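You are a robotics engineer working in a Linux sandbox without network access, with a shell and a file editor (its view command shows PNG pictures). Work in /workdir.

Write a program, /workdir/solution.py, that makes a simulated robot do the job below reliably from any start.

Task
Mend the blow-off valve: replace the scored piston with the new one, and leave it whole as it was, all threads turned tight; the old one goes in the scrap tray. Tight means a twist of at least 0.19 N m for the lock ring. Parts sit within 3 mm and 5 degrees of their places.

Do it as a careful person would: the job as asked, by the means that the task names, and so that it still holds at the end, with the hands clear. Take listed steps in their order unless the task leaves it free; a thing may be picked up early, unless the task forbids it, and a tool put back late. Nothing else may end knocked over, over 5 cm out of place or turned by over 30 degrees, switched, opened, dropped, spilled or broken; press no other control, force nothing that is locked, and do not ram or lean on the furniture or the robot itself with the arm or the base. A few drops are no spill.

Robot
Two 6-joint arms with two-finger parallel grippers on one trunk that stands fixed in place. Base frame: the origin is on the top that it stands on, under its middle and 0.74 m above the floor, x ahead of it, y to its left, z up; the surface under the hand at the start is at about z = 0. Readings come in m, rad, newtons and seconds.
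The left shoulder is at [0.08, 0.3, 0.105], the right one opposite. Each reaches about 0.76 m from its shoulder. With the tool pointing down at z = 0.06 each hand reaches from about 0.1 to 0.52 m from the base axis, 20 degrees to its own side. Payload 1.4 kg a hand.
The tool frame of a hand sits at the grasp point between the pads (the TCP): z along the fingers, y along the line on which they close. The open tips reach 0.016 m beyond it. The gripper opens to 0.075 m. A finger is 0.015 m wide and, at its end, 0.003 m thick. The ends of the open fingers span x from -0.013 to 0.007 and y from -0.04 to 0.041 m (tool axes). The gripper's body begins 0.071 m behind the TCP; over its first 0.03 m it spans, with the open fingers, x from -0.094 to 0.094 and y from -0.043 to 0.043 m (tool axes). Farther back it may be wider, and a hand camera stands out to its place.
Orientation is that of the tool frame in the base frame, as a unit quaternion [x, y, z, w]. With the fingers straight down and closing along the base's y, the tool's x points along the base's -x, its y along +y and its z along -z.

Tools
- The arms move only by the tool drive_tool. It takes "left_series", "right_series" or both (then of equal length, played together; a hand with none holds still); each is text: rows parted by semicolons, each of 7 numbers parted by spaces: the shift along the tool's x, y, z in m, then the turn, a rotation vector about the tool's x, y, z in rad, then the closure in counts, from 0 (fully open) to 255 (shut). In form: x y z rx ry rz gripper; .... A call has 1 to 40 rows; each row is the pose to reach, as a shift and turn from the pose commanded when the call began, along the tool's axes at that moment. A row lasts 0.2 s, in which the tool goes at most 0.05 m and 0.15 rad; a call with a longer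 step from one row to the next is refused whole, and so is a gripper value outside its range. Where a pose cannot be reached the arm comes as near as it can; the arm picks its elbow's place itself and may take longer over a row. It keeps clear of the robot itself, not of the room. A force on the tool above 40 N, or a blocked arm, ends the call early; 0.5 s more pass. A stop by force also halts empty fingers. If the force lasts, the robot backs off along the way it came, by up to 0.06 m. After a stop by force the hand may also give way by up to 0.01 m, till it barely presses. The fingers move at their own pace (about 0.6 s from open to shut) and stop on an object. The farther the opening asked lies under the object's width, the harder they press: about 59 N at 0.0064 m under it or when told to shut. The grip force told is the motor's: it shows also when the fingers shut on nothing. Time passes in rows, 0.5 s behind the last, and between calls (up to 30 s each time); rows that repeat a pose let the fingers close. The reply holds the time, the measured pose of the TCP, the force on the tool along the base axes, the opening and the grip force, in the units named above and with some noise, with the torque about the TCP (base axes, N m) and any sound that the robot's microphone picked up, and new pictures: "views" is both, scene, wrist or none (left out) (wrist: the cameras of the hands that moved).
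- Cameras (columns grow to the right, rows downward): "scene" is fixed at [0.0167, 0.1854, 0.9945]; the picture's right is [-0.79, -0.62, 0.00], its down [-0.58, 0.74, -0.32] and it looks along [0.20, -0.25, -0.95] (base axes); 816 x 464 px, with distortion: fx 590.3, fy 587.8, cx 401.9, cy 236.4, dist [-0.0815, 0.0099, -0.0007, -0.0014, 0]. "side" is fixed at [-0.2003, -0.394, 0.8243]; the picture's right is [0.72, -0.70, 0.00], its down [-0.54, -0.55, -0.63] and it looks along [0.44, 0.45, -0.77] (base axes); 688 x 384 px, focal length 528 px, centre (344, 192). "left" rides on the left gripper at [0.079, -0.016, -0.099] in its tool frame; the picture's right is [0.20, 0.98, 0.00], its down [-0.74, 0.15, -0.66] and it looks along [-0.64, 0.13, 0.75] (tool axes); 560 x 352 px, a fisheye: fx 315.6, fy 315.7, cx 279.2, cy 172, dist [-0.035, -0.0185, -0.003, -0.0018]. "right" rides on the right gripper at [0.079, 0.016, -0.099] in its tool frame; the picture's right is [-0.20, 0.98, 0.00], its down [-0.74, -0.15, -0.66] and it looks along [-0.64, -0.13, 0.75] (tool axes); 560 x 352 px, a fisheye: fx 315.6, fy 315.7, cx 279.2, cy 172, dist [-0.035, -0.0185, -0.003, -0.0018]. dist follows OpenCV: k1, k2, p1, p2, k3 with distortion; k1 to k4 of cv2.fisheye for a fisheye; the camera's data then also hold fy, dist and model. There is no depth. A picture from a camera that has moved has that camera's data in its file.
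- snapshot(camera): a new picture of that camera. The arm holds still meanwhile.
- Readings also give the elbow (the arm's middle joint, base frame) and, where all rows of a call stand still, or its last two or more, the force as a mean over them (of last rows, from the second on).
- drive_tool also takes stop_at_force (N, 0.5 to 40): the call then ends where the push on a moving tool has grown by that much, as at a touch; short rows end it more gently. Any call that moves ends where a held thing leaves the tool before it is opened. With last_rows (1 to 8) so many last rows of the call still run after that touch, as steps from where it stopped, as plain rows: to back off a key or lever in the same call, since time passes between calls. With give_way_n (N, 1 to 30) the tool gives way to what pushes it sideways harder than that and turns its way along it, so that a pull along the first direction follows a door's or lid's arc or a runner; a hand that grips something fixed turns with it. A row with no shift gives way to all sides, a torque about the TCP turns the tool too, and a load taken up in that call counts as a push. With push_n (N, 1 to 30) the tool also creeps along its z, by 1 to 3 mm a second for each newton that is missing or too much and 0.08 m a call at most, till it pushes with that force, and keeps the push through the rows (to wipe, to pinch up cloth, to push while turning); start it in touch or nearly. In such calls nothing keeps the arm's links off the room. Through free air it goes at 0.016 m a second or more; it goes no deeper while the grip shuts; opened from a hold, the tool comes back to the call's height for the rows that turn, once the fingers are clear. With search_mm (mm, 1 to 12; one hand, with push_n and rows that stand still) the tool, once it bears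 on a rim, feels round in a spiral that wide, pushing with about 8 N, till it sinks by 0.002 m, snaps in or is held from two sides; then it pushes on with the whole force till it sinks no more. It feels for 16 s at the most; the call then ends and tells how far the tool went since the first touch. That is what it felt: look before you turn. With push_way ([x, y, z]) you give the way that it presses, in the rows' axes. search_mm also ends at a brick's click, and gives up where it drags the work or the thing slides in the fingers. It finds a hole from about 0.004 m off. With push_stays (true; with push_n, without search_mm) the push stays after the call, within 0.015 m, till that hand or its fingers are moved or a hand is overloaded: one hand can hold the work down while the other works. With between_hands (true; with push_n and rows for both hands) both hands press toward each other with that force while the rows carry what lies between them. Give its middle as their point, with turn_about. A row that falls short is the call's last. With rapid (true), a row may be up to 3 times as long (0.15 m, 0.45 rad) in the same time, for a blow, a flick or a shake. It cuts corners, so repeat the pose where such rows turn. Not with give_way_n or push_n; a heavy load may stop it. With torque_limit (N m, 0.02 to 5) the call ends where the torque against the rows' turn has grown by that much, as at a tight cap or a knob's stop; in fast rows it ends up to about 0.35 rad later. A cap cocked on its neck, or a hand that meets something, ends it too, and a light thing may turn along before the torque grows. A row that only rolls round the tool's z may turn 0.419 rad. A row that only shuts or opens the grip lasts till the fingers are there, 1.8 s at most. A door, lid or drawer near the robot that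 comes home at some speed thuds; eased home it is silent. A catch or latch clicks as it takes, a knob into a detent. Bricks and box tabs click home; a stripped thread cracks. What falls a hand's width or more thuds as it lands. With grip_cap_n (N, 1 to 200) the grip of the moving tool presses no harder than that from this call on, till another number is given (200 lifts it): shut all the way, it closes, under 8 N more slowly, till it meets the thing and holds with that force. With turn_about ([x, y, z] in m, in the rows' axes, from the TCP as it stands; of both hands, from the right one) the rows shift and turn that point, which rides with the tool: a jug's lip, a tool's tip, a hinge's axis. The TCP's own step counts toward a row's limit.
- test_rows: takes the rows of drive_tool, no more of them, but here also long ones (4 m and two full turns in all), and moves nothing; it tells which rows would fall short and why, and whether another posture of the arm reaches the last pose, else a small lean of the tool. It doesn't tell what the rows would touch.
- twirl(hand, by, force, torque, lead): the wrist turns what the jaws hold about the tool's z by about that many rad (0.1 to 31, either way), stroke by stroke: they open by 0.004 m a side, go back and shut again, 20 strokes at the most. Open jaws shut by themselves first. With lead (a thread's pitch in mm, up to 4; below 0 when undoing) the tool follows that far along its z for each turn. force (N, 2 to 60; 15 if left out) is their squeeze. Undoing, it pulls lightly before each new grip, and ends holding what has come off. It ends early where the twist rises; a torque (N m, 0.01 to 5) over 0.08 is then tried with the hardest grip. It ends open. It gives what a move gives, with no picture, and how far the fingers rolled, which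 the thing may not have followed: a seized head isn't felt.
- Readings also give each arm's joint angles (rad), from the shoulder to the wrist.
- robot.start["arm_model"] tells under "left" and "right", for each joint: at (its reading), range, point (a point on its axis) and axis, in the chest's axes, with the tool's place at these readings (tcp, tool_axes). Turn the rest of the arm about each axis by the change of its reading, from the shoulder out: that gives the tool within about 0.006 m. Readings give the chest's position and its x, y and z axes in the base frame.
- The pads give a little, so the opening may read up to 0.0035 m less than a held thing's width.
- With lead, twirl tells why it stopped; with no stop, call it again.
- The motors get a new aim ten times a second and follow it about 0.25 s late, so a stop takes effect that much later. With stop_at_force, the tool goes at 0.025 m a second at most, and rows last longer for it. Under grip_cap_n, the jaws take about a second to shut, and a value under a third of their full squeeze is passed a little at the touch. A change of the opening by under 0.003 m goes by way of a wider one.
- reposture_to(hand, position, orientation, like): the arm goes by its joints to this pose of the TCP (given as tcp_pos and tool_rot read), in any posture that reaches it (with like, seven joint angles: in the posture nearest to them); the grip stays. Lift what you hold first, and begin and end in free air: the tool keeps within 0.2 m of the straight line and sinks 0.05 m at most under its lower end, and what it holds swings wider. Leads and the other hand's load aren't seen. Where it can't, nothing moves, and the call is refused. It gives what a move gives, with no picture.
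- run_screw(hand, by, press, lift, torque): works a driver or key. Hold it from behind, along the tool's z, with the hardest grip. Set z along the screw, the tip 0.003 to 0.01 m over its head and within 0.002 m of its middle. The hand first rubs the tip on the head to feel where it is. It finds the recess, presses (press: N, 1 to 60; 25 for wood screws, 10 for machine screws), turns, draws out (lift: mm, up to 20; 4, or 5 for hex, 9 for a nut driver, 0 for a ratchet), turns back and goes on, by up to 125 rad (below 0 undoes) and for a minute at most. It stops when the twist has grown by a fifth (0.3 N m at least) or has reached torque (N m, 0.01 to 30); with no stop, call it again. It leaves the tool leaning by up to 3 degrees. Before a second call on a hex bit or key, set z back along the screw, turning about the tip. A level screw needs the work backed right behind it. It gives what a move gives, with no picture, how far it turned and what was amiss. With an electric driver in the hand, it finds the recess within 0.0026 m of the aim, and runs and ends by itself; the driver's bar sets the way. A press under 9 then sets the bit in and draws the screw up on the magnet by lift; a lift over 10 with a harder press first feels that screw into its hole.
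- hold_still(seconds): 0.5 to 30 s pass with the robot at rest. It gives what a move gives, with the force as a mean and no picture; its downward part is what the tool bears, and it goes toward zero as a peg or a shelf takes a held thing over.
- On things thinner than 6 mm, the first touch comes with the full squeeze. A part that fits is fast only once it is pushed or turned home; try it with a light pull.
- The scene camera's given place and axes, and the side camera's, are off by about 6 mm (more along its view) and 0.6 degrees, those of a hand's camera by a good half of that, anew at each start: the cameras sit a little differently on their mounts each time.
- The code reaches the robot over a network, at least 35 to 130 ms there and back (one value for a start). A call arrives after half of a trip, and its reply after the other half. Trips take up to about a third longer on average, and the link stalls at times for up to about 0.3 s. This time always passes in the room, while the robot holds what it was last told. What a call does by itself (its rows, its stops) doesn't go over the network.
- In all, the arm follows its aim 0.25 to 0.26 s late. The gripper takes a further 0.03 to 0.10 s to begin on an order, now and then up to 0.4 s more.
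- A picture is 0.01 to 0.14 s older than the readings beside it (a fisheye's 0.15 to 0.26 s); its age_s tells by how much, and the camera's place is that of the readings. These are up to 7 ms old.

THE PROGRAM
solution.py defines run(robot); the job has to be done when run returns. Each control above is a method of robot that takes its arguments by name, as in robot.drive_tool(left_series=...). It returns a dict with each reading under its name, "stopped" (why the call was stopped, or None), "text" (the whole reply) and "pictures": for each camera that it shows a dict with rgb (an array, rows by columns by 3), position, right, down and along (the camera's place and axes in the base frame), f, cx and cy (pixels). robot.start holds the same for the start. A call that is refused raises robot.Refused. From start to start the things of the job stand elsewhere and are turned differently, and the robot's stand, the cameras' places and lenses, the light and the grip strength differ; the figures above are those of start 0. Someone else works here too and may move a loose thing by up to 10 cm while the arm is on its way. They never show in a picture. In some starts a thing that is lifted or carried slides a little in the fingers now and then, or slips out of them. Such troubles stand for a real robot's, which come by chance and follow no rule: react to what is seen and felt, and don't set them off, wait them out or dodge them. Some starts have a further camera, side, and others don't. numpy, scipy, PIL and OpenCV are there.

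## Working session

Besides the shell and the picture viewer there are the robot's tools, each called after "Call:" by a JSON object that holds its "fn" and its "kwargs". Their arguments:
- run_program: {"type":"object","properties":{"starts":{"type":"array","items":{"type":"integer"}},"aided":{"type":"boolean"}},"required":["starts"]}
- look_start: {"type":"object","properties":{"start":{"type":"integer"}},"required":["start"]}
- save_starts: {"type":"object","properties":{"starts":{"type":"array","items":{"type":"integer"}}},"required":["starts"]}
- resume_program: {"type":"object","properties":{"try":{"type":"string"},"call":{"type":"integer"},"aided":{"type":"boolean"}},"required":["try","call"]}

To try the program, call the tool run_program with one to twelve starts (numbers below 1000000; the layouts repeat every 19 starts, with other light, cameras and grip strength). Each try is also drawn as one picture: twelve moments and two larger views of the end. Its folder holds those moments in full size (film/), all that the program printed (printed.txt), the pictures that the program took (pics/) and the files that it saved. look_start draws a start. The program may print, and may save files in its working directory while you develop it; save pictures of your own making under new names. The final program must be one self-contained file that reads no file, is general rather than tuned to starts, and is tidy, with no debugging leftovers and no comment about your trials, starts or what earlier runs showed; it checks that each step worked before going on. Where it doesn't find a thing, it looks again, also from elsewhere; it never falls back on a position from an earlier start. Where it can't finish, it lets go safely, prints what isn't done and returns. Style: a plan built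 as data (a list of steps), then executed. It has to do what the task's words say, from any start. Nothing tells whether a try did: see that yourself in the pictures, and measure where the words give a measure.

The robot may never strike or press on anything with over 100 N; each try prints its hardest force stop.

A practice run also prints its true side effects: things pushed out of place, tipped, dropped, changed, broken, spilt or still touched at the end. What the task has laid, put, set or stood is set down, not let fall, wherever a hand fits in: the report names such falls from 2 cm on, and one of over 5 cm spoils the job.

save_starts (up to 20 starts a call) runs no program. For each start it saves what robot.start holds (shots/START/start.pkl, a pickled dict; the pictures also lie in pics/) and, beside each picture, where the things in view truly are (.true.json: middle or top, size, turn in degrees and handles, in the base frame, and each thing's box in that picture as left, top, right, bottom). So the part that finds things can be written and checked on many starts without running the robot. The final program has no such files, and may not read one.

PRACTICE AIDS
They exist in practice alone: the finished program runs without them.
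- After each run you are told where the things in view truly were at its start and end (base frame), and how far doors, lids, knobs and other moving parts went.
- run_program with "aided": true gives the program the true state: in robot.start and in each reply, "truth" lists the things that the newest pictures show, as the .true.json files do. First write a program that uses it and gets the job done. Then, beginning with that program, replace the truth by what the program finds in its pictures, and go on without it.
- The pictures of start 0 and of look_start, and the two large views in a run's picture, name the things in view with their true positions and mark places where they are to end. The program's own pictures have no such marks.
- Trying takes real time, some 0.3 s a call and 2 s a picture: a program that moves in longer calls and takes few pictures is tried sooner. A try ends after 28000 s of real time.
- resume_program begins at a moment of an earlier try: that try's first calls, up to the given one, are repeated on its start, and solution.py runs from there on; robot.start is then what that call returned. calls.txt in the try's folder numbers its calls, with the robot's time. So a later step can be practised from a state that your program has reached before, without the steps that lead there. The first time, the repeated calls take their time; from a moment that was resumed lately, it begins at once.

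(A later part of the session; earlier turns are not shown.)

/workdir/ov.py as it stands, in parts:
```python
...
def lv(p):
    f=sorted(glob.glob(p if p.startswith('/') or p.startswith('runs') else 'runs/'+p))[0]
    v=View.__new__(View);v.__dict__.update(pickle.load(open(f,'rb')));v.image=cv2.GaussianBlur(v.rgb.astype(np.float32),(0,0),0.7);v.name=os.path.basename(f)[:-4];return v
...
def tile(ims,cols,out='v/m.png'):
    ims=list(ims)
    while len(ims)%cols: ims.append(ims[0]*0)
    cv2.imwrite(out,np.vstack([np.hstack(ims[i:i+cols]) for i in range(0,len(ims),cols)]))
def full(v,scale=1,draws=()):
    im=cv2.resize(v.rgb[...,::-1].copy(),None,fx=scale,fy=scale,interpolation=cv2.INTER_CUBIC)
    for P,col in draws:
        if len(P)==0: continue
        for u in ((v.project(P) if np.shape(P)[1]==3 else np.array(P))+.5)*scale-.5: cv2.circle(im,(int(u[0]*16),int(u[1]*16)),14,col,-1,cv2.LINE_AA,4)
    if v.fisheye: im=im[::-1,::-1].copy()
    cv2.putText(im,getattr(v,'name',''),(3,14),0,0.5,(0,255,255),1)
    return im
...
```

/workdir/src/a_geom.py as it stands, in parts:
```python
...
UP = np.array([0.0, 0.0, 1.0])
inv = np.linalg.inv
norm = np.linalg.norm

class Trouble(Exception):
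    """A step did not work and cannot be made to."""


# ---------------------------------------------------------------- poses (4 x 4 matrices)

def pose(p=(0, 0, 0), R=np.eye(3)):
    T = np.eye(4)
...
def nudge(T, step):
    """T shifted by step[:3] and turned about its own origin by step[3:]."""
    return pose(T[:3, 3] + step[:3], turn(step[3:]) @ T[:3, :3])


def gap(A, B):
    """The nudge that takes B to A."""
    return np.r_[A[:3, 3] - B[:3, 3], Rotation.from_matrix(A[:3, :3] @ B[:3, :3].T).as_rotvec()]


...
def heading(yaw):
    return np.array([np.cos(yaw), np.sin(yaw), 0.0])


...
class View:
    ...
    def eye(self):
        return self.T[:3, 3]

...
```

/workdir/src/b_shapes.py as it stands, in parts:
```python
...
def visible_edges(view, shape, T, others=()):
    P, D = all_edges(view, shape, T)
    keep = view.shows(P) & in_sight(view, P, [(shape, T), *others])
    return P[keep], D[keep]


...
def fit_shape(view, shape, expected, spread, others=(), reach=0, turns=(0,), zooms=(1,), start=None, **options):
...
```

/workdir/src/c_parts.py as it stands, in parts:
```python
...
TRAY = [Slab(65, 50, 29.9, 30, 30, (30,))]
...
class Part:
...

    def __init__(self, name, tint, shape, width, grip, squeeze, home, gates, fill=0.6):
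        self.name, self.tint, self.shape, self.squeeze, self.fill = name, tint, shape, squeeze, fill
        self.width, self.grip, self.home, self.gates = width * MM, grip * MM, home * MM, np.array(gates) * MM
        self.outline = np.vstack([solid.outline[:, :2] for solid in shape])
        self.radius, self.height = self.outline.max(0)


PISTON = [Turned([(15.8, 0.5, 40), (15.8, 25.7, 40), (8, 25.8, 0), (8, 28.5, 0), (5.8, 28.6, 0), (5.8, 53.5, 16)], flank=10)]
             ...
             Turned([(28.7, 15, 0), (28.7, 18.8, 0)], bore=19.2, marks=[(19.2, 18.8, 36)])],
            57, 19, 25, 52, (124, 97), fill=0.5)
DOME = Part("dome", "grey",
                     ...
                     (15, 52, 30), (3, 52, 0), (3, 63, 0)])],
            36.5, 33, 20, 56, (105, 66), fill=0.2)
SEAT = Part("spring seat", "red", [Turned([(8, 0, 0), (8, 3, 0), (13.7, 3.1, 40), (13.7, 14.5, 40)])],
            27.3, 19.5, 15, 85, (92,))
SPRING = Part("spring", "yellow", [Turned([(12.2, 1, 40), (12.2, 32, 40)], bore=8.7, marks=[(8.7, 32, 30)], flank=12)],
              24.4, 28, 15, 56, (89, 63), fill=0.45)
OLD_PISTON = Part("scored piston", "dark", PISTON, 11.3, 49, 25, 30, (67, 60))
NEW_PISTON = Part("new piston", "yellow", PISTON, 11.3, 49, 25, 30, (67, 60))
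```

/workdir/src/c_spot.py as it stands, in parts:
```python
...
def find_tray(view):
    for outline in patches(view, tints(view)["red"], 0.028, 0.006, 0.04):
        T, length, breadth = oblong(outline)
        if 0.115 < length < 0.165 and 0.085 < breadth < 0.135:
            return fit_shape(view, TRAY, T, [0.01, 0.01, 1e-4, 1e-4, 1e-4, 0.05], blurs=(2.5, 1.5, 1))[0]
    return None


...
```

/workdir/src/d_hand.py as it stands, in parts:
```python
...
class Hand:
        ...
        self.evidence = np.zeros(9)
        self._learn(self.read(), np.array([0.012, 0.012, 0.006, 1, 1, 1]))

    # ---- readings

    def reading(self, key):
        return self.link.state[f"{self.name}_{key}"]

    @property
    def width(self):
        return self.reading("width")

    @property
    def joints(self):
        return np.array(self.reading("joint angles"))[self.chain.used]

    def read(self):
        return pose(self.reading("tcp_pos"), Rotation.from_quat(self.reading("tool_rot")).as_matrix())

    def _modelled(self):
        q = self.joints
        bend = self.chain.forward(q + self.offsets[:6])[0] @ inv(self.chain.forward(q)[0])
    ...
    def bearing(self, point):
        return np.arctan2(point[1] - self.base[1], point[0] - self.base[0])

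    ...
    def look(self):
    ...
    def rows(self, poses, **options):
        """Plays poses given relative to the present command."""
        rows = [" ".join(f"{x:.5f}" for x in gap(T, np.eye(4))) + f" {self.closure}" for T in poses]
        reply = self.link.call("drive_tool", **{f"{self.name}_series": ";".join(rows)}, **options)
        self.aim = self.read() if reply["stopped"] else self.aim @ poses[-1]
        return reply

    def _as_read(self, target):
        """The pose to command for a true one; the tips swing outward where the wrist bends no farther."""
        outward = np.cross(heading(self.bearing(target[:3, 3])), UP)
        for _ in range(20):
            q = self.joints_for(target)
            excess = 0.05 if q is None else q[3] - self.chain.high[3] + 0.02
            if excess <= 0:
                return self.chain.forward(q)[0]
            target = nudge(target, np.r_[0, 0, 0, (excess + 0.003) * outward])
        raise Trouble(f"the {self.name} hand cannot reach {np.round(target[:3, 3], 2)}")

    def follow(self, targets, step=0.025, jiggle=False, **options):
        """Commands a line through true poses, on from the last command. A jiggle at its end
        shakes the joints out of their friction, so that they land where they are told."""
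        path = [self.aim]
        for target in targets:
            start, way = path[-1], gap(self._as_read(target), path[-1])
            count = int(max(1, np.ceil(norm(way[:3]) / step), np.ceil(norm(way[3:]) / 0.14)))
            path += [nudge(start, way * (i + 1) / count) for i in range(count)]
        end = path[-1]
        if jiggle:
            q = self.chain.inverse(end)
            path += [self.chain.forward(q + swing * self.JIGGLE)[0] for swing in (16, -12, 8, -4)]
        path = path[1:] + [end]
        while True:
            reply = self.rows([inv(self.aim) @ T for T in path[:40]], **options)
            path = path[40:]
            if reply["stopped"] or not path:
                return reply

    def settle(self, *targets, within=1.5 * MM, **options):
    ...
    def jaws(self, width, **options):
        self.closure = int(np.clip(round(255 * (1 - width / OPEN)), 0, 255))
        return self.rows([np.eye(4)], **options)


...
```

```bash
cd /workdir && cp -r src src_v1 && python3 - <<'E'
import re
p='src/a_geom.py';s=open(p).read()
s=s.replace('''class Trouble(Exception):
    """A step did not work and cannot be made to."""
''','''class Trouble(Exception):
    """A step did not work and cannot be made to."""


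class Mishap(Trouble):
    """A step did not work, but may after a fresh look."""
''');open(p,'w').write(s)

p='src/c_parts.py';s=open(p).read()
s=s.replace("width, grip, squeeze, home, gates, fill=0.6):\n        self.name, self.tint, self.shape, self.squeeze, self.fill = name, tint, shape, squeeze, fill","width, grip, home, gates, fill=0.6):\n        self.name, self.tint, self.shape, self.fill = name, tint, shape, fill")
s=s.replace("57, 19, 25, 52","57, 19, 52").replace("36.5, 33, 20, 56","36.5, 33, 56").replace("27.3, 19.5, 15, 85","27.3, 19.5, 85").replace("24.4, 28, 15, 56","24.4, 28, 56").replace("11.3, 49, 25, 30","11.3, 49, 30")
open(p,'w').write(s)

p='src/d_hand.py';s=open(p).read()
s=s.replace('''        self.aim = self.read() if reply["stopped"] else self.aim @ poses[-1]
        return reply
''','''        self.aim = self.read() if reply["stopped"] else self.aim @ poses[-1]
        if reply["stopped"]:
            raise Mishap(reply["stopped"])
        if self.closure == 255 and self.empty:
            raise Mishap("the fingers have shut on nothing")
''')
s=s.replace('''    @property
    def joints(self):''','''    @property
    def empty(self):
        return self.closure < 255 or self.width < 0.003

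    @property
    def joints(self):''')
s=s.replace('''        """The pose to command for a true one; the tips swing outward where the wrist bends no farther."""
        outward = np.cross(heading(self.bearing(target[:3, 3])), UP)
''','''        """The pose to command for a true one. Where the wrist bends no farther, the hand goes
        lower if it is close to the arm's base; else its tips swing outward."""
        close = norm(target[:2, 3] - self.base[:2]) < 0.16
        relief = np.r_[0, 0, -0.25, 0, 0, 0] if close else np.r_[0, 0, 0, np.cross(heading(self.bearing(target[:3, 3])), UP)]
''')
s=s.replace("target = nudge(target, np.r_[0, 0, 0, (excess + 0.003) * outward])\n        raise Trouble(","target = nudge(target, (excess + 0.003) * relief)\n        raise Mishap(")
s=s.replace("def follow(self, targets, step=0.025, jiggle=False, **options):","def follow(self, targets, step=0.025, jiggle=False):")
s=s.replace('''        while True:
            reply = self.rows([inv(self.aim) @ T for T in path[:40]], **options)
            path = path[40:]
            if reply["stopped"] or not path:
                return reply
''','''        for first in range(0, len(path), 40):
            self.rows([inv(self.aim) @ T for T in path[first:first + 40]])
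''')
s=s.replace("        return self.rows([np.eye(4)], **options)","        self.rows([np.eye(4)], **options)")
open(p,'w').write(s)
E
grep -n "scored piston" -A3 runs/011_start*/out.txt | grep -E "colour scored|found scored" | cut -c1-150; grep -hE "colour (dome|lock|spring)" runs/011_start*/out.txt | sort | awk '{printf "%s ", $0; if (NR%6==0) print ""}' | sed 's/  */ /g; s/colour//g' | head -40
```

```text
runs/011_start0/out.txt:258:      colour scored piston 0.83 0.00
runs/011_start0/out.txt:259:      found scored piston [ 204.3 -219.3    2.6]
runs/011_start1/out.txt:267:      colour scored piston 0.81 0.00
runs/011_start1/out.txt:268:      found scored piston [139.2 -98.3   4.3]
runs/011_start10/out.txt:269:      colour scored piston 0.92 0.03
runs/011_start10/out.txt:270:      found scored piston [ 299.1 -106.2    6.7]
runs/011_start13/out.txt:263:      colour scored piston 0.82 0.00
runs/011_start13/out.txt:264:      found scored piston [201.6 -96.4   5.2]
runs/011_start3/out.txt:276:      colour scored piston 0.81 0.00
runs/011_start3/out.txt:277:      found scored piston [ 312.  -147.     4.8]
runs/011_start7/out.txt:260:      colour scored piston 0.85 0.00
runs/011_start7/out.txt:261:      found scored piston [292.5 -62.7   6.5]
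runs/011_start8/out.txt:257:      colour scored piston 0.85 0.00
runs/011_start8/out.txt:258:      found scored piston [ 250.8 -123.8    5.5]
runs/011_start9/out.txt:266:      colour scored piston 0.84 0.00
runs/011_start9/out.txt:267:      found scored piston [ 295.1 -241.3    4.7]
  dome 0.21 0.00  dome 0.22 0.00  dome 0.22 0.00  dome 0.24 0.00  dome 0.27 0.00  dome 0.39 0.00 
  dome 0.58 0.00  dome 0.59 0.00  dome 0.59 0.00  dome 0.60 0.00  dome 0.60 0.00  dome 0.61 0.00 
  dome 0.61 0.00  dome 0.63 0.00  dome 0.64 0.00  dome 0.64 0.00  dome 0.65 0.00  dome 0.65 0.00 
  dome 0.66 0.00  dome 0.68 0.00  dome 0.68 0.00  dome 0.70 0.00  dome 0.70 0.00  dome 0.71 0.00 
  dome 0.71 0.00  dome 0.72 0.00  lock ring 0.84 0.00  lock ring 0.84 0.02  lock ring 0.85 0.04  lock ring 0.86 0.07 
  lock ring 0.87 0.06  lock ring 0.88 0.00  lock ring 0.89 0.34  lock ring 0.90 0.00  lock ring 0.90 0.00  lock ring 0.90 0.00 
  lock ring 0.90 0.00  lock ring 0.91 0.00  lock ring 0.91 0.00  lock ring 0.91 0.14  lock ring 0.92 0.00  lock ring 0.93 0.34 
  lock ring 0.94 0.03  lock ring 0.94 0.39  lock ring 0.95 0.00  lock ring 0.96 0.34  lock ring 0.98 0.01  lock ring 0.98 0.12 
  lock ring 0.98 0.39  lock ring 1.00 0.02  lock ring 1.00 0.13  lock ring 1.00 0.37  spring 0.88 0.00  spring 0.88 0.00 
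  spring 0.91 0.00  spring 0.91 0.00  spring 0.92 0.00  spring 0.92 0.00  spring 0.93 0.00  spring 0.93 0.00 
  spring 0.94 0.00  spring 0.95 0.00  spring 0.95 0.00  spring 0.96 0.00  spring 0.96 0.00  spring 0.97 0.00 
  spring 0.97 0.00  spring 0.97 0.00  spring 0.97 0.00  spring 0.97 0.00  spring 0.98 0.00  spring 0.98 0.00 
  spring 0.98 0.00  spring 0.98 0.00  spring 0.99 0.00  spring 1.00 0.00  spring 1.00 0.00  spring 1.00 0.00 
  spring seat 0.91 0.00  spring seat 0.94 0.00  spring seat 0.94 0.00  spring seat 0.95 0.00  spring seat 0.95 0.00  spring seat 0.95 0.00 
  spring seat 0.95 0.00  spring seat 0.95 0.00  spring seat 0.96 0.00  spring seat 0.96 0.00  spring seat 0.96 0.00  spring seat 0.96 0.00 
  spring seat 0.96 0.00  spring seat 0.96 0.00  spring seat 0.96 0.00  spring seat 0.96 0.00  spring seat 0.97 0.00  spring seat 0.97 0.00 
  spring seat 0.97 0.00  spring seat 0.97 0.00  spring seat 0.97 0.00  spring seat 0.97 0.00  spring seat 0.97 0.00  spring seat 0.97 0.00 
  spring seat 0.98 0.00  spring seat 0.98 0.00 
```

```bash
cd /workdir && for s in 0 1 3 7 8 9 10 13; do echo "== $s"; grep -E -B1 "^ +colour" runs/011_start$s/out.txt | python3 -c "
import sys,re,collections
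d=collections.defaultdict(list)
for l in sys.stdin:
    m=re.match(r' +fit (.*?) (\d\.\d\d) \[(.*?)\] at \[(.*?)\]',l)
    if m:
      g=list(map(float,m[3].split()));a=list(map(float,m[4].split()))
      d[m[1]].append('%s(%.0f,%.0f z%.0f)'%(m[2][1:],g[0],g[1],a[2]))
for k,v in d.items(): print(' ',k,' '.join(v))
"; done
```

```text
== 0
  scored piston .40(-0,-20 z0) .58(-4,2 z-0) .81(2,-1 z-0) .79(-0,-1 z3) .77(-4,4 z-2) .78(0,-0 z-2) .80(-0,-0 z-2)
  lock ring .80(2,-1 z0) .77(2,-2 z1) .74(-2,0 z1) .77(0,0 z2)
  dome .75(-0,0 z-2) .71(-1,-0 z-3) .70(0,1 z-3) .75(-0,1 z-2)
  spring seat .85(0,-1 z3) .86(1,-0 z3) .84(1,1 z3) .76(-1,-0 z3)
  spring .83(-1,-1 z-3) .81(-1,-2 z-4) .83(-0,1 z-4) .81(0,-0 z-4)
== 1
  scored piston .40(4,9 z0) .60(-1,-5 z-0) .67(-11,1 z-1) .82(-0,2 z-0) .82(-0,1 z4) .81(1,2 z0) .74(-1,-0 z0) .78(0,0 z0)
  lock ring .84(1,2 z-2) .82(0,4 z-2) .77(-1,-2 z-1) .79(-0,0 z-1)
  dome .78(-1,0 z-3) .76(-1,-0 z-3) .74(0,-0 z-3) .74(-0,0 z-2)
  spring seat .83(0,0 z-0) .83(2,2 z-1) .85(-2,-1 z-0) .81(0,1 z-0)
  spring .79(1,0 z-0) .83(0,1 z-1) .81(-1,-2 z-2) .83(-0,0 z-2)
== 3
  scored piston .47(12,10 z-0) .62(-4,2 z-0) .82(3,1 z-0) .82(-0,-0 z5) .78(1,3 z-3) .00(0,0 z-3)
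  lock ring .76(-0,0 z-0)
  dome .73(1,1 z-3)
  spring seat .83(0,-0 z-2)
  spring .83(1,0 z-1)
== 7
  scored piston .54(-2,15 z-0) .83(2,2 z-0) .76(-9,-6 z-0) .80(-0,-0 z6) .78(0,1 z-2) .79(-0,-0 z-2) .78(-0,-0 z-2)
  lock ring .77(0,0 z0) .78(-1,-0 z1) .75(-0,0 z1) .72(0,0 z1)
  dome .75(-0,-0 z-3) .77(2,2 z-3) .74(-0,0 z-2) .71(-1,-1 z-2)
  spring seat .85(0,1 z3) .86(0,1 z2) .81(-0,-0 z2) .82(-0,0 z2)
  spring .84(-0,1 z-2) .84(0,0 z-3) .82(0,-0 z-2) .84(-0,-0 z-2)
== 8
  scored piston .45(10,2 z0) .73(-14,-2 z-1) .83(2,-0 z-0) .82(-0,-0 z6) .79(2,-1 z-1) .77(-0,-1 z-2) .78(-0,-0 z-2)
  lock ring .75(1,0 z2) .73(2,-0 z2) .70(-1,-0 z2) .67(-0,-0 z2)
  dome .71(-0,1 z-4) .78(0,0 z-3) .70(-0,-0 z-3) .73(-0,0 z-2)
  spring seat .82(0,2 z-1) .84(0,2 z-1) .82(-1,-0 z-2) .81(0,-0 z-2)
  spring .84(-0,-1 z2) .85(-0,-1 z2) .83(-1,-0 z2) .82(0,-0 z2)
== 9
  scored piston .61(4,6 z0) .73(-14,1 z-1) .82(3,0 z-0) .83(0,-0 z5) .74(-2,0 z-2) .74(-0,-0 z-2) .73(0,-0 z-2)
  lock ring .75(-2,-1 z2) .77(-3,-5 z2) .73(-1,-0 z3) .72(-0,0 z3)
  dome .75(-1,-1 z-1) .72(0,-2 z-0) .75(0,-0 z0) .74(-1,1 z0)
  spring seat .86(-0,-0 z3) .86(-1,-0 z3) .82(-0,0 z2) .81(-0,0 z2)
  spring .82(-0,0 z0) .83(2,-2 z1) .84(-1,0 z1) .80(0,0 z0)
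== 10
  scored piston .50(9,-6 z0) .71(-16,-2 z-1) .45(-3,-5 z-0) .83(2,3 z-0) .77(1,1 z7)
  lock ring .78(0,0 z-0)
  dome .73(-1,0 z-2)
  spring seat .86(-0,0 z1)
  spring .80(-0,1 z4)
== 13
  scored piston .43(2,17 z0) .78(-16,-5 z-1) .82(1,1 z-0) .79(-0,0 z5) .82(-1,-4 z0) .79(-1,0 z0) .76(-0,1 z1)
  lock ring .77(0,1 z-2) .75(0,-0 z-3) .76(-1,-1 z-1) .75(-0,-1 z-2)
  dome .76(0,-1 z-1) .76(0,-1 z-1) .76(0,-0 z-1) .73(-1,1 z-0)
  spring seat .84(1,0 z-1) .84(1,-0 z-1) .83(-1,0 z-1) .82(-0,0 z-1)
  spring .85(0,1 z-2) .81(1,1 z-2) .84(-0,-1 z-2) .82(-1,-1 z-3)
```

```bash
cd /workdir && cat > t3.py <<'E'
exec(open('ov.py').read())
ims=[]
for s in (0,1,3,7,8,9,10,13):
    fs=sorted(glob.glob(f'runs/011_start{s}/views/*scoredpiston.pkl'));f=fs[-1]
    allv=sorted(glob.glob(f'runs/011_start{s}/views/*.pkl'));g=allv[allv.index(f)+1]
    tray=find_tray(lv(allv[0]))
    for ff in f,g:
        v=lv(ff);oth=[(PISTON,v.T@inv(v.mount)@v.hold)] if v.held else [(PISTON,v.loose['scored piston'])]
        T,sup,_=fit_shape(v,TRAY,tray,[0.01,0.01,0.003,0.01,0.01,0.05],oth,reach=30)
        print(s,v.name,sup,gap(T,tray)*[1e3,1e3,1e3,57,57,57],len(visible_edges(v,TRAY,T,oth)[0]))
        if s in(0,1,9): ims.append(full(v,1,[(visible_edges(v,TRAY,T,oth)[0],(255,255,0))]))
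tile(ims,2)
E
python3 t3.py
```

```text
0 0148_r_scoredpiston 0.8145932620191676 [-2.95 -2.72 -2.25 -0.25  0.74 -0.13] 90
0 0155_r_ 0.8388957217982045 [-2.86 -2.19 -2.26 -0.28  0.73  0.01] 91
1 0156_l_scoredpiston 0.7999991291527956 [ 0.21 -1.18 -0.17 -0.2   0.24  0.75] 75
1 0162_l_ 0.816215222405138 [-0.38 -1.49 -0.8   0.15  0.11  0.8 ] 73
3 0165_r_scoredpiston 0.8365761534636083 [-0.   -4.9  -2.43 -0.52 -0.32  0.38] 97
3 0171_r_ 0.8319378155458985 [-0.13 -4.02 -0.37 -0.21  0.51  0.08] 99
7 0150_l_scoredpiston 0.8018093988592426 [-1.39 -0.68 -0.24  0.62  0.37  1.08] 80
7 0157_l_ 0.8182942672758816 [-1.27 -1.67 -1.99 -0.15  0.22  1.16] 80
8 0148_l_scoredpiston 0.8266290414344548 [ 1.55 -4.63 -0.32 -0.01  0.22 -0.23] 82
8 0154_l_ 0.842287643662373 [ 1.85 -4.54 -1.08  0.17  0.36 -0.24] 85
9 0157_r_scoredpiston 0.821763890660877 [ 0.73 -3.63 -3.35 -0.27 -0.28  0.39] 108
9 0163_r_ 0.8178978991252581 [-0.39 -5.28 -0.77 -0.07  0.79  0.42] 105
10 0157_l_scoredpiston 0.8259595335142458 [ 1.04 -4.44 -0.67  0.15  0.33 -0.14] 82
10 0164_l_ 0.8319227760554642 [ 2.79 -4.23  0.51 -0.28 -0.54 -0.17] 84
13 0154_l_scoredpiston 0.8237006172071207 [ 0.02 -4.96 -2.69 -0.36 -0.59 -0.36] 84
13 0160_l_ 0.8115555026921654 [-1.31 -4.16 -0.05 -0.14  0.22 -0.65] 83
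```

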